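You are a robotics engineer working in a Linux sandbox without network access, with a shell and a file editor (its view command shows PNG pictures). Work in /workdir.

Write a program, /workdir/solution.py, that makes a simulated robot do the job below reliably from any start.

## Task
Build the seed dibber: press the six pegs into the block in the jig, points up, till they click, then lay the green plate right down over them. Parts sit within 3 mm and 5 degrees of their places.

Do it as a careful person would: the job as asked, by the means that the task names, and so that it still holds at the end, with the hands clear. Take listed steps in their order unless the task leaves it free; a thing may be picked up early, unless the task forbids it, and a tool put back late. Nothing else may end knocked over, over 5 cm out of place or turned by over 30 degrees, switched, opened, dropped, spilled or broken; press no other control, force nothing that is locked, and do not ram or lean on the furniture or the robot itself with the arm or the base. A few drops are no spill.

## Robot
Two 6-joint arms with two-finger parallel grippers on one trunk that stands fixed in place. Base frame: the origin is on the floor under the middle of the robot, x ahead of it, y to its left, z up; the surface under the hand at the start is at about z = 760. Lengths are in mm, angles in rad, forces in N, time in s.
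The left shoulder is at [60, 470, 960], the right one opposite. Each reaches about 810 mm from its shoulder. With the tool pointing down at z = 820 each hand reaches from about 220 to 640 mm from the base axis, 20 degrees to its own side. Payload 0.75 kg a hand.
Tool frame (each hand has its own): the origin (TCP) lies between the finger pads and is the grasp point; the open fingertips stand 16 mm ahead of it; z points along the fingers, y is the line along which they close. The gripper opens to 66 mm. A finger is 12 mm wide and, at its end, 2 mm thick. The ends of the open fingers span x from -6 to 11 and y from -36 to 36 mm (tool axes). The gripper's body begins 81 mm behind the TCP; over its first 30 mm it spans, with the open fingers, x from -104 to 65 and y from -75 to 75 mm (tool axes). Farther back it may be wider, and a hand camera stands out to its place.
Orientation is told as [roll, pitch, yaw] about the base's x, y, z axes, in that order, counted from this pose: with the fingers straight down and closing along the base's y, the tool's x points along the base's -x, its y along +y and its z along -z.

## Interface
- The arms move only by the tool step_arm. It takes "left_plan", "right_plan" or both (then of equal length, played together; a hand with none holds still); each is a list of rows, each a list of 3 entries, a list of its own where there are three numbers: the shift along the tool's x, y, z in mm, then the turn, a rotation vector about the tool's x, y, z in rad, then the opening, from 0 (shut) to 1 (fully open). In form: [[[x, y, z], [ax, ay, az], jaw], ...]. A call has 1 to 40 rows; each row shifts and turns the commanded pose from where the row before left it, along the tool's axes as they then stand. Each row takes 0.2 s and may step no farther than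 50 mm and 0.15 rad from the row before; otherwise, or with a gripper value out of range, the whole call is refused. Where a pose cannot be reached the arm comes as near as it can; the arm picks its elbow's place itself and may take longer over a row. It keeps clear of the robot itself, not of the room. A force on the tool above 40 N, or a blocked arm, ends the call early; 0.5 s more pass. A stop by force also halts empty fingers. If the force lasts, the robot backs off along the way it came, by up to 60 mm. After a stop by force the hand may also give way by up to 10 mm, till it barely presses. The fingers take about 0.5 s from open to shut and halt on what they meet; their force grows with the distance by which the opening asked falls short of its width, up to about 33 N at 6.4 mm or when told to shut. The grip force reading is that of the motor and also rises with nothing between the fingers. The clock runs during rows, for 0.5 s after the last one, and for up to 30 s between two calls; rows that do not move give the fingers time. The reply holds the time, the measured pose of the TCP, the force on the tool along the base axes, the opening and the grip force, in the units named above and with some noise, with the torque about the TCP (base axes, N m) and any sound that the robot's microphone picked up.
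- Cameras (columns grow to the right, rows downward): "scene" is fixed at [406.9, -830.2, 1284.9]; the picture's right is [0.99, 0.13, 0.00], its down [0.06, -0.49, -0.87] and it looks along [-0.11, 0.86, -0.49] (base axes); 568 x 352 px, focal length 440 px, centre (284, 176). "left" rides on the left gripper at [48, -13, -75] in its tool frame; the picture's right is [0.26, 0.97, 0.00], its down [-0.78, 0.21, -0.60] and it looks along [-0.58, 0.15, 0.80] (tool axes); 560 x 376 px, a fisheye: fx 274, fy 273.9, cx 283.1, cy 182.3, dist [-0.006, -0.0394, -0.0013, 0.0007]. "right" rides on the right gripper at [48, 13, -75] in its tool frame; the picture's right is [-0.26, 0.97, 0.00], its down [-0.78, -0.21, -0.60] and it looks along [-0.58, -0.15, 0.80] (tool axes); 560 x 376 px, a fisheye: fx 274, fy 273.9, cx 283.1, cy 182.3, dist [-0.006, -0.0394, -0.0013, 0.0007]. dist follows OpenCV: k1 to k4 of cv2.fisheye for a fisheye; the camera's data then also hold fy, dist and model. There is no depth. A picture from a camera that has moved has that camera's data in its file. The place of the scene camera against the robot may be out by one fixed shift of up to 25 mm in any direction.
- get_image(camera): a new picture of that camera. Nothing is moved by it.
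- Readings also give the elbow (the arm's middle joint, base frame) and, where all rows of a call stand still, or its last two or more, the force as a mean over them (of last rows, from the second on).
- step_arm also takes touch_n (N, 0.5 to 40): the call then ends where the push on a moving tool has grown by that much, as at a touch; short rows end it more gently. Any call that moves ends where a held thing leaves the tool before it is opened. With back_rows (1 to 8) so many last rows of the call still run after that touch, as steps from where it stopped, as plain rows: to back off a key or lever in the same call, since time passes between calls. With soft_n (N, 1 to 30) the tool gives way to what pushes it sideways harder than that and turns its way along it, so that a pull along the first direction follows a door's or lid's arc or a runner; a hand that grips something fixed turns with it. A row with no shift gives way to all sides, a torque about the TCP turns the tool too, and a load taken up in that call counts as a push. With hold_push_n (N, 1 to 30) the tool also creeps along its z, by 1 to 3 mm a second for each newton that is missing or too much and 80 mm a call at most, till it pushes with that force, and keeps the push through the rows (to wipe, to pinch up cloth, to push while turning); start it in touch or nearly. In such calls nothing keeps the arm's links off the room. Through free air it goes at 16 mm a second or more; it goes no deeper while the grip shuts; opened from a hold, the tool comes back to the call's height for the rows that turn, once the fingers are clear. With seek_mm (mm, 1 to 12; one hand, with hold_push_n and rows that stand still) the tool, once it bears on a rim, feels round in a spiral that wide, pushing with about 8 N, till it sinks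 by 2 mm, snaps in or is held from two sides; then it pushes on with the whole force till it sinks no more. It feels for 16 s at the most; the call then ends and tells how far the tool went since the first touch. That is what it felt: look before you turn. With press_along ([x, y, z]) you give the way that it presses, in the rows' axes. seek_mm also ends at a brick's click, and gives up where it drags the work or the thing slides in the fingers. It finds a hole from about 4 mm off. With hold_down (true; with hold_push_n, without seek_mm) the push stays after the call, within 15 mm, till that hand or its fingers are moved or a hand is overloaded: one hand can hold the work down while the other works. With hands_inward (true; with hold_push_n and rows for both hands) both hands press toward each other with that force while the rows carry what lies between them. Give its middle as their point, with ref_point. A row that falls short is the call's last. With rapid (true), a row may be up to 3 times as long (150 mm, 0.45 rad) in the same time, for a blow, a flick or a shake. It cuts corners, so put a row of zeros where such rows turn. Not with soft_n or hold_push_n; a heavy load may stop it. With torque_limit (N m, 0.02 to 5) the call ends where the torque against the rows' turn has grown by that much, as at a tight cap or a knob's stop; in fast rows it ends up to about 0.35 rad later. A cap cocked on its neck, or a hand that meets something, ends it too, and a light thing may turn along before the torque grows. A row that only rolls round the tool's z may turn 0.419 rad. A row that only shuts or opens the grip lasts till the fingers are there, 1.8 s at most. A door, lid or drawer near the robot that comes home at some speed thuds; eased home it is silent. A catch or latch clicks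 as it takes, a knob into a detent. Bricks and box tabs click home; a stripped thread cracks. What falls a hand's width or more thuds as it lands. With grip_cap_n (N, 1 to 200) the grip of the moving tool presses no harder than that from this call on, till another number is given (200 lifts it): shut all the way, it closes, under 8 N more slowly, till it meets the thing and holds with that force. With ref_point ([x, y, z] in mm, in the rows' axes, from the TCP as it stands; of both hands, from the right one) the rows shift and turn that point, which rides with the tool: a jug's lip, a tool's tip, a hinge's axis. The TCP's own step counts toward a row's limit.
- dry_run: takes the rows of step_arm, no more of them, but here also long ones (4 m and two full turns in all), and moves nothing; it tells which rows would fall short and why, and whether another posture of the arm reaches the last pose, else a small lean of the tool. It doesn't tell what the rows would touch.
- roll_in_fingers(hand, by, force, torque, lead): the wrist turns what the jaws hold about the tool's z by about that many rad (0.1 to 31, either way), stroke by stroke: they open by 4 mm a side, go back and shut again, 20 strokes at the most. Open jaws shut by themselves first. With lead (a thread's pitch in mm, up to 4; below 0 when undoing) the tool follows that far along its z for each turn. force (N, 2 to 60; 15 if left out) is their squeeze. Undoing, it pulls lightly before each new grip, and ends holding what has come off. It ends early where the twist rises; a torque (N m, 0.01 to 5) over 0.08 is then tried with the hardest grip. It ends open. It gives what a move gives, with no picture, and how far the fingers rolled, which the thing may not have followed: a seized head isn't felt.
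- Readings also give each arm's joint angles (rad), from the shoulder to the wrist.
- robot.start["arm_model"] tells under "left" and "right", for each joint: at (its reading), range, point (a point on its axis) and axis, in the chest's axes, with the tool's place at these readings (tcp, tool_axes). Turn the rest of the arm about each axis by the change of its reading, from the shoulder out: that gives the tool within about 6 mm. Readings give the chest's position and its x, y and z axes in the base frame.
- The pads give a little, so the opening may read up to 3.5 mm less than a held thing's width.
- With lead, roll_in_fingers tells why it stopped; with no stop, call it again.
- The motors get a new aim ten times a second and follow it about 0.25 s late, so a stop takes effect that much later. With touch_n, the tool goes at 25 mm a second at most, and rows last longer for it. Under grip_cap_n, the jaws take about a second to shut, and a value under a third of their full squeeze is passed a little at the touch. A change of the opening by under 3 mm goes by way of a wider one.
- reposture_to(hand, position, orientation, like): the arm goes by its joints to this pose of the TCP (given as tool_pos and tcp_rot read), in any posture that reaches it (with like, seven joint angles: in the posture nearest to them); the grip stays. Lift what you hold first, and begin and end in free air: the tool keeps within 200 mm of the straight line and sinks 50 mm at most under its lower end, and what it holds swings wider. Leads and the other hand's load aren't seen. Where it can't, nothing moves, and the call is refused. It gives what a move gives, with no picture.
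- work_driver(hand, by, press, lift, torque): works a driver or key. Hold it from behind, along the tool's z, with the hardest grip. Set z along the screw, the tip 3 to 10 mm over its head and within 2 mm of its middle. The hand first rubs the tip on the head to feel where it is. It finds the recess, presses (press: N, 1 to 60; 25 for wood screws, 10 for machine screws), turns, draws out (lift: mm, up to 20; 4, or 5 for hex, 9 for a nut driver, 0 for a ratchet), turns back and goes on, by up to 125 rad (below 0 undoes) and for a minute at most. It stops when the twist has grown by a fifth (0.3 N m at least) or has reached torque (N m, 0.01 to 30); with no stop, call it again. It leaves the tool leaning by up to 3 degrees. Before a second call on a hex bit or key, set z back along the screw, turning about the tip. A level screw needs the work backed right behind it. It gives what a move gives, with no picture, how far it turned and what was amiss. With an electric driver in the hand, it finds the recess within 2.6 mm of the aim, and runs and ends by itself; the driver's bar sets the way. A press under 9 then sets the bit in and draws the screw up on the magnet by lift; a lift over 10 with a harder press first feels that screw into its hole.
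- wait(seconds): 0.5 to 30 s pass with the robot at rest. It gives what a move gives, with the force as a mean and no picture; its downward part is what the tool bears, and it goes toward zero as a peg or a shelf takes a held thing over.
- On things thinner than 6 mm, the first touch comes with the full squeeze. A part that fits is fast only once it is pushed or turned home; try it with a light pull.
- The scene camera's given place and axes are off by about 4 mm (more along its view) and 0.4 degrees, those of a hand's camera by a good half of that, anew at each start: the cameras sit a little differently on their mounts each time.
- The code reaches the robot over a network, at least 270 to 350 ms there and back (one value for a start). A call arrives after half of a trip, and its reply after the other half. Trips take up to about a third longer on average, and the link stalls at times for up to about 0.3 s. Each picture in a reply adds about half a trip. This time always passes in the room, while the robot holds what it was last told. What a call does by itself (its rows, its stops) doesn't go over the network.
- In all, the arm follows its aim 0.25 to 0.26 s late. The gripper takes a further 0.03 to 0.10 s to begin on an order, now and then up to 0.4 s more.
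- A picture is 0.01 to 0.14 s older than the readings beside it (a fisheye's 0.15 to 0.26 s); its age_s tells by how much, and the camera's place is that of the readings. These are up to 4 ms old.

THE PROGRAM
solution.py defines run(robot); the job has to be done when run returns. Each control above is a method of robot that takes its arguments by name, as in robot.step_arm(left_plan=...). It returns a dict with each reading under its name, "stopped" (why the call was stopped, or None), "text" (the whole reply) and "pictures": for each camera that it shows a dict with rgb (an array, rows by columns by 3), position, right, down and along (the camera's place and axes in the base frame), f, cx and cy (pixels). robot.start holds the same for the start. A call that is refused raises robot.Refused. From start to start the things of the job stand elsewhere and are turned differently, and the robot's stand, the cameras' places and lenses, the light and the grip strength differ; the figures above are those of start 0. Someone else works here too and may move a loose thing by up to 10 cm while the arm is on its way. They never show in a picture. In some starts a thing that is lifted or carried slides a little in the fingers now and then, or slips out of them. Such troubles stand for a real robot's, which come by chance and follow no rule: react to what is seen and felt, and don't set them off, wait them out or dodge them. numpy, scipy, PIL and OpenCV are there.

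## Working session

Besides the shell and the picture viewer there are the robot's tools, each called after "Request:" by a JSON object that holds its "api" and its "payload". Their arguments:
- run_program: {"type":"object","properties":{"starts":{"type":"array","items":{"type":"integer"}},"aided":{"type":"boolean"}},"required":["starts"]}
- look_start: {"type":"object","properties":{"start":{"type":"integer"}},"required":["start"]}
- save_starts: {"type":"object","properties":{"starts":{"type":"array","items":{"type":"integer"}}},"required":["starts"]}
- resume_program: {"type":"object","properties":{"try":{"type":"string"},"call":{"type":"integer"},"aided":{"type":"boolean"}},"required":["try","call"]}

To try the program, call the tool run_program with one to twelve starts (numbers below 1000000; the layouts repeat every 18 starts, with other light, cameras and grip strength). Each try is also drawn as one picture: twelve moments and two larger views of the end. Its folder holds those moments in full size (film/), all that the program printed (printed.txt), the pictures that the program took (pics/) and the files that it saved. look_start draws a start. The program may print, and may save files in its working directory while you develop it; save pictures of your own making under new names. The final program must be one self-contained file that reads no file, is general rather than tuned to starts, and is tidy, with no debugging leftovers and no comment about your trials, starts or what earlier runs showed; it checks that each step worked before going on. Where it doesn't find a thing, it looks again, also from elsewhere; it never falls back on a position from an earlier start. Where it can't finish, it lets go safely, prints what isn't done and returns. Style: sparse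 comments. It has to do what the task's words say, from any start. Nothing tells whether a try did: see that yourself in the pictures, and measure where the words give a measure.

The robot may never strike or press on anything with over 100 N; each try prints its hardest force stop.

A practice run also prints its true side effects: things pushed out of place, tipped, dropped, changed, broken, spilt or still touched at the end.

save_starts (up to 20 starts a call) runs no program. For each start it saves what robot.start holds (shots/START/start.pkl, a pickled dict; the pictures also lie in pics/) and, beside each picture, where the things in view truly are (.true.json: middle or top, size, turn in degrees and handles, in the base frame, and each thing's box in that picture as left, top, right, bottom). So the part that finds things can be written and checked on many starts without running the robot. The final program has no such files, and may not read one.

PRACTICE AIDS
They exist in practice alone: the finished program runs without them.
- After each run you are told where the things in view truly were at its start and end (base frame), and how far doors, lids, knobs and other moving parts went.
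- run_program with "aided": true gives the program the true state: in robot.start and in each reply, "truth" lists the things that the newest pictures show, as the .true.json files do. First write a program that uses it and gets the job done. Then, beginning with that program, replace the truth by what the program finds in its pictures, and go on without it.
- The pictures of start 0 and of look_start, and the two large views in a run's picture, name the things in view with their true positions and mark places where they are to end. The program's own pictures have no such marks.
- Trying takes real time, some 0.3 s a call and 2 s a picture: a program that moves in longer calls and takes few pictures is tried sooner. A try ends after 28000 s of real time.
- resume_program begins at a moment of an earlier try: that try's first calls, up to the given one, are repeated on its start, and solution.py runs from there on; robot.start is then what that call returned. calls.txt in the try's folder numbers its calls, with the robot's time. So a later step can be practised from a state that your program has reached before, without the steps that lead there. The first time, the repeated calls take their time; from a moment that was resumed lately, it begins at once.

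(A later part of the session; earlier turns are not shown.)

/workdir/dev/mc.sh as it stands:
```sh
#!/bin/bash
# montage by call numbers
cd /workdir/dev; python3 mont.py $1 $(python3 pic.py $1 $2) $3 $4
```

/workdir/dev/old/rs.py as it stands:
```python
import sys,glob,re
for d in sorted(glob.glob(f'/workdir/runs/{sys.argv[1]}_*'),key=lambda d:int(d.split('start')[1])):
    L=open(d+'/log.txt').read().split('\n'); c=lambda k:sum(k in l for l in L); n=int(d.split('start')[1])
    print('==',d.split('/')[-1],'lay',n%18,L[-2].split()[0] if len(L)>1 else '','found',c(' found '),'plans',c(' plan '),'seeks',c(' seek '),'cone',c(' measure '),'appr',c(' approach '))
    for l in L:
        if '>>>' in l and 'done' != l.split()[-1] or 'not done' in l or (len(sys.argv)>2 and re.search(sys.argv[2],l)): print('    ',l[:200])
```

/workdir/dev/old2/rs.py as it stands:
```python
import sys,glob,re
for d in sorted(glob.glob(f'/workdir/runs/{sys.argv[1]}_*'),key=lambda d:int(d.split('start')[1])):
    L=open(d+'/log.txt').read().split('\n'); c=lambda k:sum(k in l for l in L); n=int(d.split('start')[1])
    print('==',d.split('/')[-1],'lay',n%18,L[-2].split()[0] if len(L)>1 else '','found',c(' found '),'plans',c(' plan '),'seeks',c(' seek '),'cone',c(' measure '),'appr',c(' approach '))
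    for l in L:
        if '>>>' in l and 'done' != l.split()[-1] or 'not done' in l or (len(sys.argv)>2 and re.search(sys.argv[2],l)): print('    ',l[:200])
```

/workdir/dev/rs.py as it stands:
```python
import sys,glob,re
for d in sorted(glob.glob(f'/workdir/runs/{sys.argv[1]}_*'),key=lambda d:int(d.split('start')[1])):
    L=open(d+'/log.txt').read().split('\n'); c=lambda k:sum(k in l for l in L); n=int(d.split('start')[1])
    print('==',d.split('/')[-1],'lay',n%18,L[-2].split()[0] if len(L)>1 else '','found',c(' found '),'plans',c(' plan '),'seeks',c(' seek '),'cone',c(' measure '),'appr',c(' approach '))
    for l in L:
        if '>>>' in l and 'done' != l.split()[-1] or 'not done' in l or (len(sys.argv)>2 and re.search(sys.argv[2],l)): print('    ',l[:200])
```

Request:
{"api": "run_program", "payload": {"starts": [21,22,25,26,27,28]}}

```text
start 21: the program ran to its end; ended at 805 s after 345 calls; force stops 0; side effects: dib peg3 on the floor; picture: runs/019_start21/film.png
truly, at the start (base frame, mm): depth plate middle [410.0, -303.0, 783.0], turned -98.0 degrees; dibber peg middle [326.0, 190.0, 786.0], turned -144.0 degrees; dibber peg middle [357.0, 87.0, 800.0], turned -85.0 degrees; dibber peg middle [479.0, 165.0, 786.0], turned -134.0 degrees; dibber peg middle [318.0, 42.0, 800.0], turned -85.0 degrees; dibber peg middle [360.0, 45.0, 800.0], turned -85.0 degrees; dibber peg middle [476.0, 39.0, 786.0], turned 51.0 degrees; peg rack middle [358.0, 66.0, 773.0], turned -85.0 degrees; dibber block middle [415.0, -100.0, 778.0], turned -90.0 degrees; plate rest middle [410.0, -303.0, 769.0], turned -98.0 degrees; rubber stamp middle [550.0, -150.0, 799.0], turned -90.0 degrees; ink pad lid middle [555.0, 17.0, 762.0], turned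 to 180.0 degrees (shut 0.0, open 180.0); mount board card middle [565.0, 140.0, 761.0], turned -87.0 degrees; ink pad middle [555.0, -57.0, 766.0], turned 0.0 degrees; blunt pencil middle [580.0, -278.0, 763.0], turned -86.0 degrees
truly, at the end (base frame, mm): depth plate middle [410.0, -303.0, 783.0], turned -98.0 degrees; dibber peg middle [432.0, -60.0, 804.0], turned -15.0 degrees; dibber peg middle [432.0, -140.0, 804.0], turned -114.0 degrees; dibber peg middle [397.0, -101.0, 804.0], turned 4.0 degrees; dibber peg middle [432.0, -100.0, 804.0], turned -115.0 degrees; dibber peg middle [396.0, -140.0, 804.0], turned -8.0 degrees; plate rest middle [410.0, -303.0, 769.0], turned -98.0 degrees; sharpener crank middle [600.0, -499.0, 818.0], turned to 0.0 degrees (shut 0.0, open 360.0); shavings tray middle [600.0, -420.0, 790.0], turned -90.0 degrees; blunt pencil middle [580.0, -278.0, 763.0], turned -86.0 degrees; blunt pencil middle [610.0, -278.0, 763.0], turned -93.0 degrees
truly, parts that move: ink pad lid turns from 0 (shut) to 180 (open) degrees: 180 at the start, 180 to 180 on the way, 180 at the end; front left nail slides from 0 (shut) to 20 (open) mm: 0 at the start, 0 to 0 on the way, 0 at the end; front right nail slides from 0 (shut) to 20 (open) mm: 0 at the start, 0 to 0 on the way, 0 at the end; sharpener crank turns from 0 (shut) to 360 (open) degrees: 0 at the start, 0 to 0 on the way, 0 at the end; kitchen scale tare button slides from 0 (shut) to 2 (open) mm: -0 at the start, -0 to -0 on the way, -0 at the end
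Setback: the peg has left the fingers
Setback: the peg is not in its hole
Setback: the peg is not seen where it was
Setback: the peg is not seen where it was
Setback: the peg is not in its hole
Setback: the peg is not seen where it was
Setback: a peg is out of reach
Setback: a peg is out of reach
Setback: a peg is out of reach
Setback: a peg is out of reach
Setback: a peg is out of reach
Setback: a peg is out of reach
Setback: a peg is out of reach
Setback: a peg is out of reach
Not done: 1 peg(s) not in the block; the plate is not laid

start 22: the program ran to its end; ended at 435 s after 210 calls; force stops 0; side effects: none; picture: runs/019_start22/film.png
truly, at the start (base frame, mm): depth plate middle [403.0, -412.0, 783.0], turned -85.0 degrees; dibber peg middle [326.0, 7.0, 786.0], turned 121.0 degrees; dibber peg middle [437.0, 87.0, 786.0], turned 113.0 degrees; dibber peg middle [476.0, 75.0, 786.0], turned -127.0 degrees; dibber peg middle [349.0, -59.0, 786.0], turned 177.0 degrees; dibber peg middle [437.0, -73.0, 786.0], turned -100.0 degrees; dibber peg middle [508.0, -65.0, 786.0], turned 9.0 degrees; peg rack middle [430.0, -10.0, 773.0], turned -90.0 degrees; dibber block middle [465.0, -200.0, 778.0], turned -90.0 degrees; plate rest middle [403.0, -412.0, 769.0], turned -85.0 degrees; rubber stamp middle [600.0, -250.0, 799.0], turned -90.0 degrees; mount board card middle [615.0, 40.0, 761.0], turned -87.0 degrees; blunt pencil middle [630.0, -378.0, 763.0], turned -86.0 degrees; ink pad lid middle [605.0, -83.0, 762.0], turned to 180.0 degrees (shut 0.0, open 180.0); ink pad middle [605.0, -157.0, 766.0], turned 0.0 degrees; blunt pencil middle [660.0, -378.0, 763.0], turned -93.0 degrees
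truly, at the end (base frame, mm): depth plate middle [464.0, -201.0, 795.0], turned 90.0 degrees; dibber peg middle [446.0, -241.0, 805.0], turned 91.0 degrees; dibber peg middle [446.0, -161.0, 804.0], turned -8.0 degrees; dibber peg middle [446.0, -201.0, 804.0], turned 139.0 degrees; dibber peg middle [482.0, -241.0, 804.0], turned 101.0 degrees; dibber peg middle [482.0, -161.0, 804.0], turned -128.0 degrees; dibber peg middle [482.0, -201.0, 804.0], turned 41.0 degrees; plate rest middle [402.0, -412.0, 769.0], turned -85.0 degrees; sharpener crank middle [650.0, -599.0, 818.0], turned to 0.0 degrees (shut 0.0, open 360.0); shavings tray middle [650.0, -520.0, 790.0], turned -90.0 degrees; dibber block middle [464.0, -201.0, 778.0], turned -90.0 degrees; blunt pencil middle [630.0, -378.0, 763.0], turned -86.0 degrees; blunt pencil middle [660.0, -378.0, 763.0], turned -93.0 degrees; rubber stamp middle [600.0, -250.0, 799.0], turned -90.0 degrees
truly, parts that move: ink pad lid turns from 0 (shut) to 180 (open) degrees: 180 at the start, 180 to 180 on the way, 180 at the end; front left nail slides from 0 (shut) to 20 (open) mm: 0 at the start, 0 to 0 on the way, 0 at the end; front right nail slides from 0 (shut) to 20 (open) mm: 0 at the start, 0 to 0 on the way, 0 at the end; paper drawer slides from 0 (shut) to 330 (open) mm: 0 at the start, 0 to 0 on the way, 0 at the end; back left nail slides from 0 (shut) to 20 (open) mm: 0 at the start, 0 to 0 on the way, 0 at the end; sharpener crank turns from 0 (shut) to 360 (open) degrees: 0 at the start, 0 to 0 on the way, 0 at the end
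Setback: a peg is no longer where it was
Setback: the peg has left the fingers
Setback: the plate is not seen where it was
Setback: the plate has left the fingers
Setback: the plate is not over the pegs
The dibber is built.

start 25: the program ran to its end; ended at 601 s after 265 calls; force stops 0; side effects: none; picture: runs/019_start25/film.png
truly, at the start (base frame, mm): depth plate middle [403.0, -349.0, 783.0], turned -89.0 degrees; dibber peg middle [331.0, 146.0, 786.0], turned 93.0 degrees; dibber peg middle [380.0, 111.0, 800.0], turned -90.0 degrees; dibber peg middle [422.0, 111.0, 800.0], turned -90.0 degrees; dibber peg middle [278.0, 34.0, 786.0], turned 8.0 degrees; dibber peg middle [402.0, 25.0, 786.0], turned -62.0 degrees; dibber peg middle [474.0, 49.0, 786.0], turned 80.0 degrees; plate rest middle [403.0, -349.0, 769.0], turned -89.0 degrees; blunt pencil middle [580.0, -278.0, 763.0], turned -86.0 degrees; rubber stamp middle [550.0, -150.0, 799.0], turned -90.0 degrees; shavings tray middle [600.0, -420.0, 790.0], turned -90.0 degrees; blunt pencil middle [610.0, -278.0, 763.0], turned -93.0 degrees; dibber block middle [415.0, -100.0, 778.0], turned -90.0 degrees; peg rack middle [380.0, 90.0, 773.0], turned -90.0 degrees; ink pad middle [555.0, -57.0, 766.0], turned 0.0 degrees; kitchen scale tare button middle [754.0, -395.0, 779.0], slid to -0.0 (shut 0.0, open 2.0)
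truly, at the end (base frame, mm): depth plate middle [414.0, -99.0, 795.0], turned -90.0 degrees; dibber peg middle [396.0, -59.0, 804.0], turned 123.0 degrees; dibber peg middle [432.0, -100.0, 804.0], turned -71.0 degrees; dibber peg middle [433.0, -60.0, 805.0], turned -90.0 degrees; dibber peg middle [432.0, -139.0, 804.0], turned -36.0 degrees; dibber peg middle [397.0, -139.0, 804.0], turned 80.0 degrees; dibber peg middle [397.0, -99.0, 804.0], turned 33.0 degrees; plate rest middle [403.0, -349.0, 769.0], turned -89.0 degrees; sharpener crank middle [600.0, -499.0, 818.0], turned to 0.0 degrees (shut 0.0, open 360.0); shavings tray middle [600.0, -420.0, 790.0], turned -90.0 degrees; blunt pencil middle [580.0, -278.0, 763.0], turned -86.0 degrees; blunt pencil middle [610.0, -278.0, 763.0], turned -93.0 degrees
truly, parts that move: kitchen scale tare button slides from 0 (shut) to 2 (open) mm: -0 at the start, -0 to -0 on the way, -0 at the end; sharpener crank turns from 0 (shut) to 360 (open) degrees: 0 at the start, 0 to 0 on the way, 0 at the end; front right nail slides from 0 (shut) to 20 (open) mm: 0 at the start, 0 to 0 on the way, 0 at the end; ink pad lid turns from 0 (shut) to 180 (open) degrees: 180 at the start, 180 to 180 on the way, 180 at the end; front left nail slides from 0 (shut) to 20 (open) mm: 0 at the start, 0 to 0 on the way, 0 at the end; back left nail slides from 0 (shut) to 20 (open) mm: 0 at the start, 0 to 0 on the way, 0 at the end
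Setback: the peg has left the fingers
Setback: the peg has left the fingers
Setback: a peg is no longer where it was
Setback: the plate is not seen where it was
Setback: the plate has left the fingers
Setback: the plate is not over the pegs
The dibber is built.

start 26: the program ran to its end; ended at 526 s after 231 calls; force stops 0; side effects: none; picture: runs/019_start26/film.png
truly, at the start (base frame, mm): depth plate middle [381.0, -350.0, 783.0], turned -80.0 degrees; dibber peg middle [291.0, 100.0, 786.0], turned -164.0 degrees; dibber peg middle [413.0, 151.0, 800.0], turned -105.0 degrees; dibber peg middle [453.0, 140.0, 800.0], turned -105.0 degrees; dibber peg middle [259.0, 19.0, 786.0], turned 176.0 degrees; dibber peg middle [405.0, 79.0, 786.0], turned -169.0 degrees; dibber peg middle [441.0, -1.0, 786.0], turned 97.0 degrees; peg rack middle [407.0, 131.0, 773.0], turned -105.0 degrees; dibber block middle [415.0, -100.0, 778.0], turned -90.0 degrees; plate rest middle [381.0, -350.0, 769.0], turned -80.0 degrees; rubber stamp middle [550.0, -150.0, 799.0], turned -90.0 degrees; ink pad lid middle [555.0, 17.0, 762.0], turned to 180.0 degrees (shut 0.0, open 180.0); mount board card middle [565.0, 140.0, 761.0], turned -87.0 degrees; ink pad middle [555.0, -57.0, 766.0], turned 0.0 degrees; blunt pencil middle [580.0, -278.0, 763.0], turned -86.0 degrees
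truly, at the end (base frame, mm): depth plate middle [415.0, -100.0, 795.0], turned -90.0 degrees; dibber peg middle [432.0, -101.0, 804.0], turned 149.0 degrees; dibber peg middle [432.0, -60.0, 804.0], turned 163.0 degrees; dibber peg middle [396.0, -61.0, 804.0], turned -148.0 degrees; dibber peg middle [397.0, -101.0, 804.0], turned 154.0 degrees; dibber peg middle [432.0, -141.0, 804.0], turned 135.0 degrees; dibber peg middle [396.0, -141.0, 805.0], turned 7.0 degrees; plate rest middle [380.0, -350.0, 769.0], turned -80.0 degrees; sharpener crank middle [600.0, -499.0, 818.0], turned to 0.0 degrees (shut 0.0, open 360.0); shavings tray middle [600.0, -420.0, 790.0], turned -90.0 degrees; scribbled paper sheet middle [619.0, 416.0, 760.0], its own corners [[539.0, 516.0, 760.0], [551.0, 307.0, 760.0], [699.0, 315.0, 760.0], [687.0, 525.0, 760.0]], 100% lying open; blunt pencil middle [580.0, -278.0, 763.0], turned -86.0 degrees; blunt pencil middle [610.0, -278.0, 763.0], turned -93.0 degrees; peg rack middle [408.0, 131.0, 773.0], turned -106.0 degrees
truly, parts that move: ink pad lid turns from 0 (shut) to 180 (open) degrees: 180 at the start, 180 to 180 on the way, 180 at the end; front right nail slides from 0 (shut) to 20 (open) mm: 0 at the start, 0 to 0 on the way, 0 at the end; front left nail slides from 0 (shut) to 20 (open) mm: 0 at the start, 0 to 0 on the way, 0 at the end; sharpener crank turns from 0 (shut) to 360 (open) degrees: 0 at the start, 0 to 0 on the way, 0 at the end
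Setback: a peg is no longer where it was
Setback: the peg has left the fingers
Setback: Refused('the rows must be a list of 1 to 40 entries')
Setback: the right arm was stopped: out of reach
Setback: the plate is not over the pegs
The dibber is built.

start 27: the program ran to its end; ended at 355 s after 147 calls; force stops 0; side effects: none; picture: runs/019_start27/film.png
truly, at the start (base frame, mm): depth plate middle [451.0, -284.0, 783.0], turned -91.0 degrees; dibber peg middle [295.0, 191.0, 786.0], turned -114.0 degrees; dibber peg middle [358.0, 199.0, 786.0], turned 94.0 degrees; dibber peg middle [455.0, 215.0, 786.0], turned 42.0 degrees; dibber peg middle [324.0, 58.0, 786.0], turned -166.0 degrees; dibber peg middle [365.0, 88.0, 786.0], turned -73.0 degrees; dibber peg middle [438.0, 76.0, 786.0], turned -77.0 degrees; dibber block middle [415.0, -50.0, 778.0], turned -90.0 degrees; peg rack middle [380.0, 140.0, 773.0], turned -90.0 degrees; plate rest middle [451.0, -284.0, 769.0], turned -91.0 degrees; rubber stamp middle [550.0, -100.0, 799.0], turned -90.0 degrees; ink pad middle [555.0, -7.0, 766.0], turned 0.0 degrees; blunt pencil middle [580.0, -228.0, 763.0], turned -86.0 degrees; blunt pencil middle [610.0, -228.0, 763.0], turned -93.0 degrees; ink pad lid middle [555.0, 67.0, 762.0], turned to 180.0 degrees (shut 0.0, open 180.0); mount board card middle [565.0, 190.0, 761.0], turned -87.0 degrees
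truly, at the end (base frame, mm): depth plate middle [451.0, -284.0, 783.0], turned -91.0 degrees; dibber peg middle [396.0, -10.0, 804.0], turned -96.0 degrees; dibber peg middle [455.0, 36.0, 768.0], turned -99.0 degrees; dibber peg middle [396.0, -50.0, 804.0], turned -20.0 degrees; dibber peg middle [432.0, -91.0, 804.0], turned -167.0 degrees; dibber peg middle [432.0, -9.0, 804.0], turned 136.0 degrees; dibber peg middle [396.0, -90.0, 805.0], turned 88.0 degrees; sharpener crank middle [600.0, -449.0, 818.0], turned to 0.0 degrees (shut 0.0, open 360.0); plate rest middle [451.0, -284.0, 769.0], turned -91.0 degrees; scribbled paper sheet middle [619.0, 466.0, 760.0], its own corners [[539.0, 566.0, 760.0], [551.0, 357.0, 760.0], [699.0, 365.0, 760.0], [687.0, 575.0, 760.0]], 100% lying open; shavings tray middle [600.0, -370.0, 790.0], turned -90.0 degrees; peg rack middle [380.0, 140.0, 773.0], turned -90.0 degrees; blunt pencil middle [580.0, -228.0, 763.0], turned -86.0 degrees
truly, parts that move: ink pad lid turns from 0 (shut) to 180 (open) degrees: 180 at the start, 180 to 180 on the way, 180 at the end; sharpener crank turns from 0 (shut) to 360 (open) degrees: 0 at the start, 0 to 0 on the way, 0 at the end; front left nail slides from 0 (shut) to 20 (open) mm: 0 at the start, 0 to 0 on the way, 0 at the end; front right nail slides from 0 (shut) to 20 (open) mm: 0 at the start, 0 to 0 on the way, 0 at the end; back left nail slides from 0 (shut) to 20 (open) mm: 0 at the start, 0 to 0 on the way, 0 at the end
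Setback: a peg is no longer where it was
Setback: the peg has left the fingers
Setback: a peg is out of reach
Setback: a peg is out of reach
Setback: a peg is out of reach
Setback: a peg is out of reach
Setback: a peg is out of reach
Setback: a peg is out of reach
Setback: a peg is out of reach
Setback: a peg is out of reach
Setback: a peg is out of reach
Setback: a peg is out of reach
Setback: a peg is out of reach
Setback: a peg is out of reach
Not done: 1 peg(s) not in the block; the plate is not laid

start 28: the program ran to its end; ended at 606 s after 281 calls; force stops 0; side effects: none; picture: runs/019_start28/film.png
truly, at the start (base frame, mm): depth plate middle [306.0, -295.0, 783.0], turned -112.0 degrees; dibber peg middle [333.0, 155.0, 786.0], turned 88.0 degrees; dibber peg middle [365.0, 153.0, 786.0], turned 115.0 degrees; dibber peg middle [460.0, 134.0, 786.0], turned 89.0 degrees; dibber peg middle [291.0, 74.0, 786.0], turned -11.0 degrees; dibber peg middle [369.0, 19.0, 786.0], turned 138.0 degrees; dibber peg middle [471.0, 19.0, 786.0], turned -67.0 degrees; peg rack middle [380.0, 90.0, 773.0], turned -90.0 degrees; dibber block middle [415.0, -100.0, 778.0], turned -90.0 degrees; plate rest middle [306.0, -295.0, 769.0], turned -112.0 degrees; rubber stamp middle [550.0, -150.0, 799.0], turned -90.0 degrees; ink pad lid middle [555.0, 17.0, 762.0], turned to 180.0 degrees (shut 0.0, open 180.0); mount board card middle [565.0, 140.0, 761.0], turned -87.0 degrees; blunt pencil middle [580.0, -278.0, 763.0], turned -86.0 degrees; ink pad middle [555.0, -57.0, 766.0], turned 0.0 degrees; blunt pencil middle [610.0, -278.0, 763.0], turned -93.0 degrees
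truly, at the end (base frame, mm): depth plate middle [415.0, -99.0, 795.0], turned -91.0 degrees; dibber peg middle [397.0, -99.0, 804.0], turned -93.0 degrees; dibber peg middle [433.0, -59.0, 804.0], turned 179.0 degrees; dibber peg middle [397.0, -59.0, 804.0], turned -40.0 degrees; dibber peg middle [397.0, -139.0, 805.0], turned -38.0 degrees; dibber peg middle [433.0, -140.0, 804.0], turned 123.0 degrees; dibber peg middle [433.0, -100.0, 804.0], turned -52.0 degrees; plate rest middle [306.0, -295.0, 769.0], turned -112.0 degrees; sharpener crank middle [600.0, -499.0, 818.0], turned to 0.0 degrees (shut 0.0, open 360.0); shavings tray middle [600.0, -420.0, 790.0], turned -90.0 degrees; blunt pencil middle [580.0, -278.0, 763.0], turned -86.0 degrees; blunt pencil middle [610.0, -278.0, 763.0], turned -93.0 degrees
truly, parts that move: ink pad lid turns from 0 (shut) to 180 (open) degrees: 180 at the start, 180 to 180 on the way, 180 at the end; sharpener crank turns from 0 (shut) to 360 (open) degrees: 0 at the start, 0 to 0 on the way, 0 at the end; front left nail slides from 0 (shut) to 20 (open) mm: 0 at the start, 0 to 0 on the way, 0 at the end; front right nail slides from 0 (shut) to 20 (open) mm: 0 at the start, 0 to 0 on the way, 0 at the end
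Setback: the peg has left the fingers
Setback: the fingers did not close on the peg
Setback: the plate is not seen where it was
Setback: the plate has left the fingers
Setback: the plate is not over the pegs
The dibber is built.
```

```bash
cd /workdir/dev && python3 rs.py 019 ' found | plate grip | laid ' | awk 'BEGIN{p=""} {k=$0; sub(/^ *[0-9]+\/[0-9]+/,"",k); if(k!=p) print; p=k}' | grep -v "^ *2[0-9]/.* found" | cut -c1-170
```

```text
== 019_start21 lay 3 345/805 found 12 plans 12 seeks 3 cone 3 appr 41
     33/82 >>> TEST drop at row 2 of 8
     36/87 >>> Setback: the peg has left the fingers
     172/384 >>> Setback: the peg is not in its hole
     177/394 found [404.4 -65.5 797.8] [-5.   8.7 -0. ] 103 0.8110236220472441
     234/540 >>> Setback: the peg is not seen where it was
     239/554 found [410.3 -60.4 797.3] [-5.   8.7  0.1] 123 0.8848920863309353
     251/582 found [ 611.9 -299.2  759.6] [ 0.8 10.   0.1] 32 0.3047619047619048
     263/610 >>> Setback: the peg is not seen where it was
     269/627 found [405.3 -64.2 797.5] [-5.   8.6 -0.1] 107 0.84251968503937
     294/678 >>> Setback: the peg is not in its hole
     298/686 found [407.2 -56.1 797.7] [ 2.5 -9.7  0.1] 89 0.6953125
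     318/737 >>> Setback: the peg is not seen where it was
     324/754 found [281.5 -63.1 767.7] [ 0.2 10.  -0.2] 125 0.9259259259259259
     343/798 >>> Setback: a peg is out of reach
     345/805 >>> Not done: 1 peg(s) not in the block; the plate is not laid
== 019_start22 lay 4 210/435 found 8 plans 8 seeks 0 cone 0 appr 25
     26/55 >>> TEST shift [-25.9 -71.3   0. ]
     28/67 >>> Setback: a peg is no longer where it was
     32/74 found [350.  -58.6 759.6] [-0.2 -0.1 10. ] 73 0.9240506329113924
     73/150 >>> TEST drop at row 4 of 10
     76/156 >>> Setback: the peg has left the fingers
     83/168 found [ 366.5 -129.6  767.6] [-10.   -0.7   0.2] 83 1.0
     159/324 >>> TEST plate shift [ 48.7 -84.3   0. ]
     159/324 plate grip right [ 0.  15.   3.1 -0.1] 4.950745218465168
     161/329 >>> Setback: the plate is not seen where it was
     168/345 plate grip right [ 0.  15.   0.   0.1] 5.110688937053979
     175/358 >>> TEST drop at row 6 of 9
     177/362 >>> Setback: the plate has left the fingers
     184/374 laid [ 1.4  2.  38.4] [11.8  0.7 -0.4] 0.11
     184/374 >>> Setback: the plate is not over the pegs
     188/384 plate grip right [ 0.  15.   3.1  0.1] 5.611411970701905
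     209/431 laid [-0.7 -0.2  0.6] [-0.4  0.4 -0.4] 0.55
     210/435 >>> The dibber is built.
== 019_start25 lay 7 265/600 found 9 plans 9 seeks 3 cone 2 appr 30
     39/92 found [478.7  50.6 760.2] [-0. -0. 10.] 515 0.9572490706319703
     39/92 found [406.8  26.6 760.1] [-0.1 -0.  10. ] 360 0.9183673469387755
     39/92 found [426.7 112.5 773.8] [ 0. -0. 10.] 280 0.9032258064516129
     39/92 found [282.5  35.9 759.7] [ 0.  0. 10.] 267 0.996268656716418
     39/92 found [384.7 112.4 773.6] [ 0.  0. 10.] 248 0.8857142857142857
     39/92 found [335.8 147.7 759.8] [ 0. -0. 10.] 225 0.9
     78/181 >>> Setback: the peg has left the fingers
     93/212 found [ 439.2 -136.2  786.6] [-0.1  0.  10. ] 86 0.8037383177570093
     117/256 >>> TEST drop at row 0 of 10
     120/261 >>> Setback: the peg has left the fingers
     127/274 found [396.9  27.3 766.6] [-9.9 -1.2  0.2] 108 0.864
     127/274 >>> TEST shift [-34.3   0.    0. ]
     130/284 >>> Setback: a peg is no longer where it was
     134/294 found [332.9 151.4 761.3] [-0.1 -0.1 10. ] 68 0.918918918918919
     222/519 >>> TEST plate shift [-51.6   0.    0. ]
     222/519 plate grip right [ 0. 12.  0.  0.] 5.3455850097989135
     224/521 >>> Setback: the plate is not seen where it was
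     226/523 plate grip right [ 0. 15.  0.  0.] 4.533246854915802
     233/537 >>> TEST drop at row 0 of 10
     235/541 >>> Setback: the plate has left the fingers
     241/551 laid [0. 0. 0.] [0. 0. 0.] 0.0
     241/551 >>> Setback: the plate is not over the pegs
     243/556 plate grip right [ 0.  15.   0.   0.1] 5.797740837160855
     264/596 laid [-0.2  0.2  0.4] [-0.1  0.4 -0.2] 0.53
     265/600 >>> The dibber is built.
== 019_start26 lay 8 230/525 found 8 plans 8 seeks 2 cone 0 appr 37
     29/72 >>> TEST shift [41.3  0.   0. ]
     31/85 >>> Setback: a peg is no longer where it was
     36/100 found [256.4  21.2 760.9] [ 0.  0. 10.] 72 0.9113924050632911
     67/167 >>> TEST drop at row 0 of 9
     70/172 >>> Setback: the peg has left the fingers
     77/184 found [262.1  23.1 768.3] [ 8.4  5.5 -0.1] 117 0.9831932773109243
     181/410 >>> TEST plate shift [  6.1 -34.8   0. ]
     181/410 plate grip right [ 0.  15.   3.1  0. ] 4.61009406910598
     189/430 >>> TEST drop at row 9 of 38
     189/430 >>> Setback: Refused('the rows must be a list of 1 to 40 entries')
     191/434 >>> Setback: the right arm was stopped: out of reach
     206/467 laid [ -0.3 -11.1   0.1] [-0.2  0.6 -0.1] 0.33
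     206/467 >>> Setback: the plate is not over the pegs
     208/472 plate grip right [0.  8.  3.1 0. ] 8.52968916315952
     229/521 laid [-0.   0.2  0.2] [-0.2  0.4  0.1] 0.54
     230/525 >>> The dibber is built.
== 019_start27 lay 9 147/355 found 9 plans 7 seeks 1 cone 0 appr 21
     26/59 >>> TEST shift [-32.4 -56.    0. ]
     28/74 >>> Setback: a peg is no longer where it was
     33/89 found [327.8  58.3 760.4] [-0. -0. 10.] 79 0.9634146341463414
     60/152 >>> TEST drop at row 8 of 13
     63/158 >>> Setback: the peg has left the fingers
     70/170 found [435.8  87.7 767.8] [-6.3 -7.7 -0.2] 116 0.9133858267716536
     70/170 found [433.2  39.7 767.4] [ 9.9 -1.6 -0. ] 98 0.9423076923076923
     145/347 >>> Setback: a peg is out of reach
     147/355 >>> Not done: 1 peg(s) not in the block; the plate is not laid
== 019_start28 lay 10 281/606 found 9 plans 12 seeks 0 cone 0 appr 44
     93/200 >>> TEST drop at row 8 of 10
     96/206 >>> Setback: the peg has left the fingers
     103/219 found [400.3   2.6 767.6] [6.5 7.6 0. ] 112 0.9333333333333333
     103/219 >>> TEST shift [ 4. 11.  0.]
     108/229 >>> Setback: the fingers did not close on the peg
     115/244 found [342.8 168.3 767.6] [-7.2  7.   0. ] 133 0.9366197183098591
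     115/244 found [332.4 157.1 767.5] [-9.7 -2.4  0.1] 123 0.9761904761904762
     237/519 >>> TEST plate shift [-28.  -76.8   0. ]
     237/519 plate grip right [ 0.  15.   0.  -0.1] 4.8050419690965285
     239/522 >>> Setback: the plate is not seen where it was
     241/524 plate grip right [ 0. 15.  0.  0.] 4.532684468768959
     248/538 >>> TEST drop at row 1 of 10
     250/542 >>> Setback: the plate has left the fingers
     257/554 laid [0. 0. 0.] [0. 0. 0.] 0.0
     257/554 >>> Setback: the plate is not over the pegs
     259/560 plate grip right [ 0. 15.  0.  0.] 5.098395249635547
     280/601 laid [0.8 0.9 0.4] [-0.1  0.5 -0.1] 0.56
     281/606 >>> The dibber is built.
```

View /workdir/runs/019_start21/film.png

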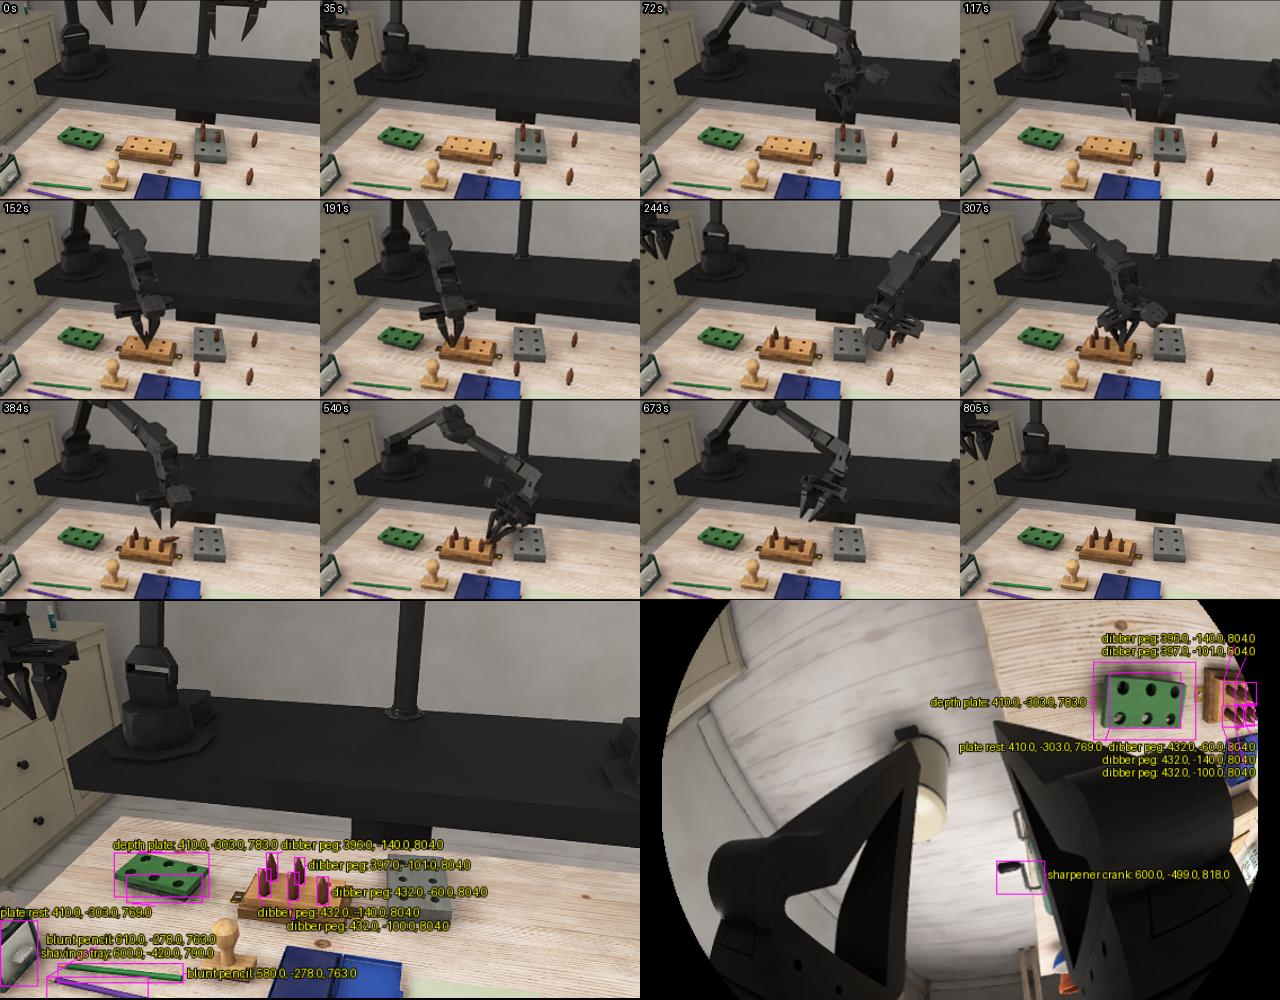

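```bash
cd /workdir && lg(){ awk -F/ -v a=$2 -v b=$3 '$1>=a && $1<=b' runs/$1/log.txt | cut -c1-250; }; lg 019_start21 152 178; echo; lg 019_start21 226 325 | grep -v checkpoint
```

```text
156/334    held [ 7.8  0.  33.1] -> [-0.5  0.2  0.4] [ 0.1  0.  -0. ] 45 47
157/338 approach [ 1.4 -0.5 -0.5] [ 1.3  0.2 -0.3]
158/340 approach [ 1.   0.3 -1.8] [ 1.3  0.4 -1.3]
159/343 approach [-0.7  0.9 -4.5] [ 0.1  0.9 -3.5]
160/345 entered [ 0.8 -1.1 -1.8] [-4.2, 5.9, 5.4]
161/362 said ['the left tool went since the first touch: [-1.2, 0.7, -5.2]']
161/362 seek ['the left tool went since the first touch: [-1.2, 0.7, -5.2]']
161/362 entered [ 0.5 -1.1 -7.2] [4.4, -6.6, 8.4]
162/364 press 6 [-2.3  2.9  1.2] [ -0.6 -17.9  30.3  -0.2  -7.7  -4.6] [  0.4  14.4 -30.5  -1.   28.   -1.9] [-5.2, 6.88, 9.01] 0 13.5
163/366 press 12 [-2.3  2.2  0.4] [-0.2 -5.9  8.3 -3.3  9.4 -2.5] [  0.7  22.5 -46.3  -0.9  33.2   0.3] [-4.16, 4.12, 15.36] 0 13.6
164/368 press 16 [-4.  4. -9.] [-1.1  7.  12.6 -2.8  6.2 -1.6] [  0.8  25.2 -50.6   0.8  28.9   1.6] [-0.62, -0.8, 19.27] 0 13.5
166/369    held [ 7.4  0.2 33.5] -> [ 2.3 -0.3  1.7] [ 0. -0. -0.] 3 4
166/369 entered [ -4.    2.9 -17.1] [4.7, -7.6, 4.3]
168/373 --- checkpoint [0, 1, 3, 4, 5] [1, 3, 4, 5]
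172/384 measure 0 [-0.1  2.2  1.4] [-0.   0.5 57.3] 6 0.12
172/384 >>> Setback: the peg is not in its hole
172/384 
172/384 --- checkpoint [1, 3, 4, 5] [1, 3, 4, 5]
177/394 found [404.4 -65.5 797.8] [-5.   8.7 -0. ] 103 0.8110236220472441

229/529 plan 11.5 right [404.4 -65.5 797.5] 90 -> [398.8 -61.3 778. ] ('block', 0) lean -45.0 direct 11.5 7.1 4.4
231/534 weak fit 7 0.11290322580645161
231/534 pick [0. 0. 0.] 0 0 [-3.2 -1.3 46.4]
232/538 approach [2.9 1.6 1.5] [1.4 0.6 0.9]
233/540 approach [-1.5 -0.1 -1.3] [-0.6  0.7 -0.1]
234/540 weak fit 4 0.13793103448275862
234/540 >>> Setback: the peg is not seen where it was
234/540 
239/554 found [410.3 -60.4 797.3] [-5.   8.7  0.1] 123 0.8848920863309353
251/582 found [ 611.9 -299.2  759.6] [ 0.8 10.   0.1] 32 0.3047619047619048
251/582 plan 209.9 left [410.3 -60.4 797.5] 90 -> [ 399.3 -101.4  778. ] ('block', 2) lean -50.0 direct 13.9 8.7 5.2
254/593 pick [-2.6 -2.3 -0. ] 32 0.56 [-11.5  -6.7  53.1]
255/596 approach [-3.6 -3.3  1.1] [-1.  -0.9  0.3]
256/599 approach [-2.4 -1.7 -1.2] [-2.4 -1.9 -0.5]
257/599 weak fit 6 0.15789473684210525
257/599 pick [-2.6 -2.3 -0. ] 32 0.56 [-2.3 -2.3 -0.9]
258/602 approach [-1.9 -1.3 -1.3] [-2.  -1.3 -0.9]
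259/605 approach [-2.8 -0.3 -2.4] [-3.6 -1.1 -2.2]
260/605 weak fit 9 0.21951219512195122
260/605 pick [-2.6 -2.3 -0. ] 32 0.56 [-2.5 -0.7 -2.2]
261/608 approach [-2.6  0.  -2.9] [-2.5 -0.1 -2.4]
262/610 approach [-0.2 -0.2 -2.7] [-1.5 -0.5 -2.8]
263/610 weak fit 5 0.15151515151515152
263/610 >>> Setback: the peg is not seen where it was
263/610 
269/627 found [405.3 -64.2 797.5] [-5.   8.6 -0.1] 107 0.84251968503937
269/627 plan 208.1 right [405.3 -64.3 797.5] 90 -> [399.2 -61.5 778. ] ('block', 0) lean -50.0 direct 12.1 7.1 5.0
271/631 pick [-5.   1.6 -0. ] 38 0.67 [ 4.1 -2.4 55.6]
272/635 approach [-0.5  0.9  0.7] [-0.6  0.4 -0. ]
273/635 pick [-3.5  0.3 -0. ] 18 0.35 [-2.5  2.2  0.8]
274/638 approach [0.2 1.1 0.8] [0.  0.6 0.4]
275/638 pick [-3.1  0.  -0. ] 17 0.35 [-0.3  1.4  0.7]
280/651    held [-14.3  -0.   26.9] -> [-1.7 -0.2  4.8] [-0.1 -0.  -0.1] 31 30
281/654 approach [-0.9 -3.  -1.9] [-0.3 -1.7 -1. ]
282/656 approach [-0.2  0.3  0.8] [-0.2 -0.3  0.3]
283/659 entered [ 1.5  2.7 -3.4] [-2.9, -4.3, 4.7]
283/659 entered [ 1.5  2.7 -3.4] [-2.9, -4.3, 4.7]
284/661 press 6 [0.8 1.  4.8] [ -1.2  -5.5  -8.3   3.8   7.6 -12.5] [-0.8  4.2 -9.5  5.1  7.4 -8.3] [-2.62, -7.08, 14.52] 4 13.3
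285/663 press 12 [-0.2  1.6  2.8] [ -2.1  -3.1 -12.3  16.2   5.  -11.2] [-0.2  2.2 -5.   4.   6.3 -5.5] [-1.05, -3.62, 19.36] 4 13.4
286/664 press 16 [-2.3  1.3 -3.4] [ -2.   -3.    2.5  25.1 -15.2   1.5] [ 0.8  1.   1.4 -3.7  5.4 -1.8] [3.7, 5.28, 17.4] 4 13.4
287/666 press 17 [ -3.1  -0.7 -10.5] [ -1.8   2.9   6.4  24.6 -14.1   6.4] [  1.8   5.9  -0.3 -16.8  11.1  -0.2] [2.08, 1.28, 18.21] 4 13.4
289/668    held [-16.   -0.2  31.8] -> [11.1  0.2 -6. ] [ 0. -0.  0.] 13 13
289/668 entered [-0.2  0.1 -6.5] [0.3, 0.0, 2.9]
294/678 measure 0 [ 0.1 -0.1  2.1] [-0.1  0.  57.3] 1 0.022222222222222223
294/678 >>> Setback: the peg is not in its hole
294/678 
298/686 found [407.2 -56.1 797.7] [ 2.5 -9.7  0.1] 89 0.6953125
298/686 plan 236.5 right [407.2 -56.1 797.5] 90 -> [292.2 -66.  767.5] None lean -90.0 direct 105.9 22.7 1.3
300/691 pick [ 0.   0.2 -0. ] 40 0.73 [-1.7  0.8 54.8]
301/695 approach [ 1.6 -1.   0.3] [ 0.6 -0.4  0.1]
302/698 approach [-0.1  1.2  0.4] [0.1 0.6 0.3]
303/698 pick [ 0.5 -0.2 -0. ] 51 0.82 [-0.9  1.7  0.3]
307/708    held [-17.3  -0.   11. ] -> [ 0.1 -0.2  1.4] [-0.   0.1 -0. ] 67 67
308/713 approach [1.1 0.6 0. ] [0.8 0.  0. ]
311/717 plan 209.8 left [292.3 -65.  767.5] 90 -> [399.  -61.6 778. ] ('block', 0) lean 55.0 direct 13.8 7.4 6.4
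315/730 pick [-3.9 -1.8 -0. ] 70 0.9 [-6.4 -3.3 84.4]
316/735 approach [-4.8 -5.5  0.4] [-5.9 -3.5  0.1]
317/737 approach [-2.7 -1.2  0.6] [-1.6 -0.5  0. ]
318/737 weak fit 6 0.06896551724137931
318/737 >>> Setback: the peg is not seen where it was
318/737 
324/754 found [281.5 -63.1 767.7] [ 0.2 10.  -0.2] 125 0.9259259259259259
324/754 plan 208.0 right [281.5 -63.1 767.5] 90 -> [ 399.2 -101.5  778. ] ('block', 2) lean 60.0 direct 12.0 4.9 7.1
```

```bash
cd /workdir && cat > dev/lg.sh <<'E'
#!/bin/bash
awk -F/ -v a=$2 -v b=$3 '$1>=a && $1<=b' /workdir/runs/$1/log.txt | grep -v ' seek \[' | cut -c1-${4:-200}
E
chmod +x dev/lg.sh; dev/lg.sh 019_start25 62 100; cat dev/mont.py dev/pic.py
```

```text
62/152 measure 3 [-0.6 -0.  -0.7] [ 0.8 -2.5 57.2] 31 0.775
63/155 approach [2.  0.8 2.9] [ 1.1 -0.1  1. ]
64/157 approach [-0.4  0.3 -0.7] [ 0.1  0.1 -0.1]
66/160 said ['heard: snap']
66/160 press 8 [ 0.5  0.3 -2.6] [-0.   2.7  0.6 -0.5 -5.6 -2.9] [-1.1 -0.8  1.6  2.4 -2.1 -0.1] [3.26, 2.77, 11.52] 1 11.6
68/163 --- checkpoint [3] [3]
68/163 plan 5.5 right [282.6  35.9 760. ] 0 -> [ 438.  -138.1  778. ] ('block', 5) lean 0.0 direct 0.0 0.0 0.0
71/168 pick [0.3 0.7 0. ] 46 1.0 [ 2.  -2.  64.8]
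72/172 approach [ 1.  -1.1 -2. ] [ 1.1 -0.7 -0.8]
73/172 pick [0.  1.1 0. ] 49 0.75 [ 1.  -1.6 -2.2]
78/181 >>> Setback: the peg has left the fingers
78/181 
79/182 said ['stopped in row 1 (right hand): the held thing left the tool; the commanded pose is now the measured one']
81/185 --- checkpoint [3] [3]
93/212 found [ 439.2 -136.2  786.6] [-0.1  0.  10. ] 86 0.8037383177570093
93/212 --- checkpoint [3] [3]
93/212 plan 6.5 right [ 439.  -136.2  790. ] 0 -> [ 438.8 -135.6  778. ] ('block', 5) lean 5.0 direct 0.2 0.0 0.1
95/215 pick [-1.7 -0.4 -0. ] 33 0.6 [ 3.4  3.8 41.6]
96/219 approach [ 0.6 -0.5  1.2] [ 0.5 -0.6  0.4]
97/219 pick [-2.7 -0.9 -0. ] 21 0.31 [ 1.  -0.2  1.1]
import sys,glob
from PIL import Image,ImageDraw
d=sorted(glob.glob(f'/workdir/runs/{sys.argv[1]}*'))[0]
F=sorted(glob.glob(d+'/pics/*.png')); sel=eval('F['+sys.argv[2]+']') if ':' in sys.argv[2] else [f for n in sys.argv[2].split(',') for f in F if f.split('/')[-1].startswith('%03d'%int(n))]
box=tuple(map(int,sys.argv[3].split(','))) if len(sys.argv)>3 else (0,0,560,376); z=float(sys.argv[4]) if len(sys.argv)>4 else 1
w,h=int((box[2]-box[0])*z),int((box[3]-box[1])*z); c=min(len(sel),max(1,1700//w))
W=Image.new('RGB',(w*c,h*((len(sel)+c-1)//c)))
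for i,f in enumerate(sel):
    m=Image.open(f).convert('RGB').crop(box).resize((w,h),Image.BICUBIC).point(lambda v:255*(v/255)**0.75); ImageDraw.Draw(m).text((3,3),f.split('/')[-1],fill=(255,0,0)); W.paste(m,(w*(i%c),h*(i//c)))
W.save('/workdir/pics/m1.png')
import sys,glob
D=glob.glob('/workdir/runs/'+sys.argv[1])[0]
calls=[int(l.split()[0]) for l in open(D+'/calls.txt') if 'get_image' in l]
F=[f for f in sorted(glob.glob(D+'/pics/*.png')) if '/000_' not in f]; m=dict(zip(calls[::-1],F[::-1]))
print(','.join(m[int(n)].split('/')[-1][:3] for n in sys.argv[2].split(',')))
```

```bash
cd /workdir && dev/lg.sh 019_start21 26 230 150 | grep -E "plan|>>>|found|snap|checkpoint"; dev/mc.sh 019_start21 156,166,172,231,234,257
```

```text
26/60 found [476.7  37.5 760.2] [-0. -0. 10.] 369 0.9111111111111111
26/60 found [480.  163.3 760.2] [-0.1 -0.1 10. ] 318 0.9436201780415431
26/60 found [327.2 188.8 760. ] [-0.  -0.1 10. ] 281 0.9894366197183099
26/60 found [318.8  40.9 773.5] [-0.  -0.1 10. ] 241 0.8368055555555556
26/60 found [360.4  43.6 773.5] [ 0.  0. 10.] 241 0.895910780669145
26/60 found [357.4  85.3 773.6] [-0.  0. 10.] 222 0.9173553719008265
26/60 --- checkpoint [] []
26/60 plan 6.3 right [318.7  40.7 774. ] 0 -> [ 433.4 -101.5  778. ] ('block', 3) lean 5.0 direct 0.1 0.0 0.0
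33/82 >>> TEST drop at row 2 of 8
36/87 >>> Setback: the peg has left the fingers
39/92 --- checkpoint [] []
55/127 --- checkpoint [] []
55/127 plan 7.2 right [360.5  43.7 774. ] 0 -> [ 435.4 -100.8  778. ] ('block', 3) lean 10.0 direct 0.4 0.2 0.2
71/158 said ['heard: snap']
74/162 --- checkpoint [3] [3]
74/162 plan 7.2 right [357.4  85.4 774. ] 0 -> [ 435.  -142.1  778. ] ('block', 5) lean 15.0 direct 1.4 1.0 0.4
89/191 said ['heard: snap']
92/195 --- checkpoint [3, 5] [3, 5]
92/195 plan 6.0 right [476.6  37.4 760. ] 0 -> [ 399.4 -141.3  778. ] ('block', 4) lean 25.0 direct 2.4 1.0 1.4
107/226 said ['heard: snap']
110/230 --- checkpoint [3, 4, 5] [3, 4, 5]
110/230 plan 4.1 left [327.1 188.7 760. ] 0 -> [435.8 -62.3 778. ] ('block', 1) lean -25.0 direct 2.6 1.0 1.6
133/283 --- checkpoint [1, 3, 4, 5] [3, 4, 5]
142/305 said ['heard: snap']
144/308 --- checkpoint [1, 3, 4, 5] [1, 3, 4, 5]
144/308 plan 1.3 left [479.9 163.2 760. ] 0 -> [400.1 -61.2 778. ] ('block', 0) lean 15.0 direct 1.3 0.4 0.9
168/373 --- checkpoint [0, 1, 3, 4, 5] [1, 3, 4, 5]
172/384 >>> Setback: the peg is not in its hole
172/384 --- checkpoint [1, 3, 4, 5] [1, 3, 4, 5]
177/394 found [404.4 -65.5 797.8] [-5.   8.7 -0. ] 103 0.8110236220472441
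229/529 --- checkpoint [1, 3, 4, 5] [1, 3, 4, 5]
229/529 plan 11.5 right [404.4 -65.5 797.5] 90 -> [398.8 -61.3 778. ] ('block', 0) lean -45.0 direct 11.5 7.1 4.4
```

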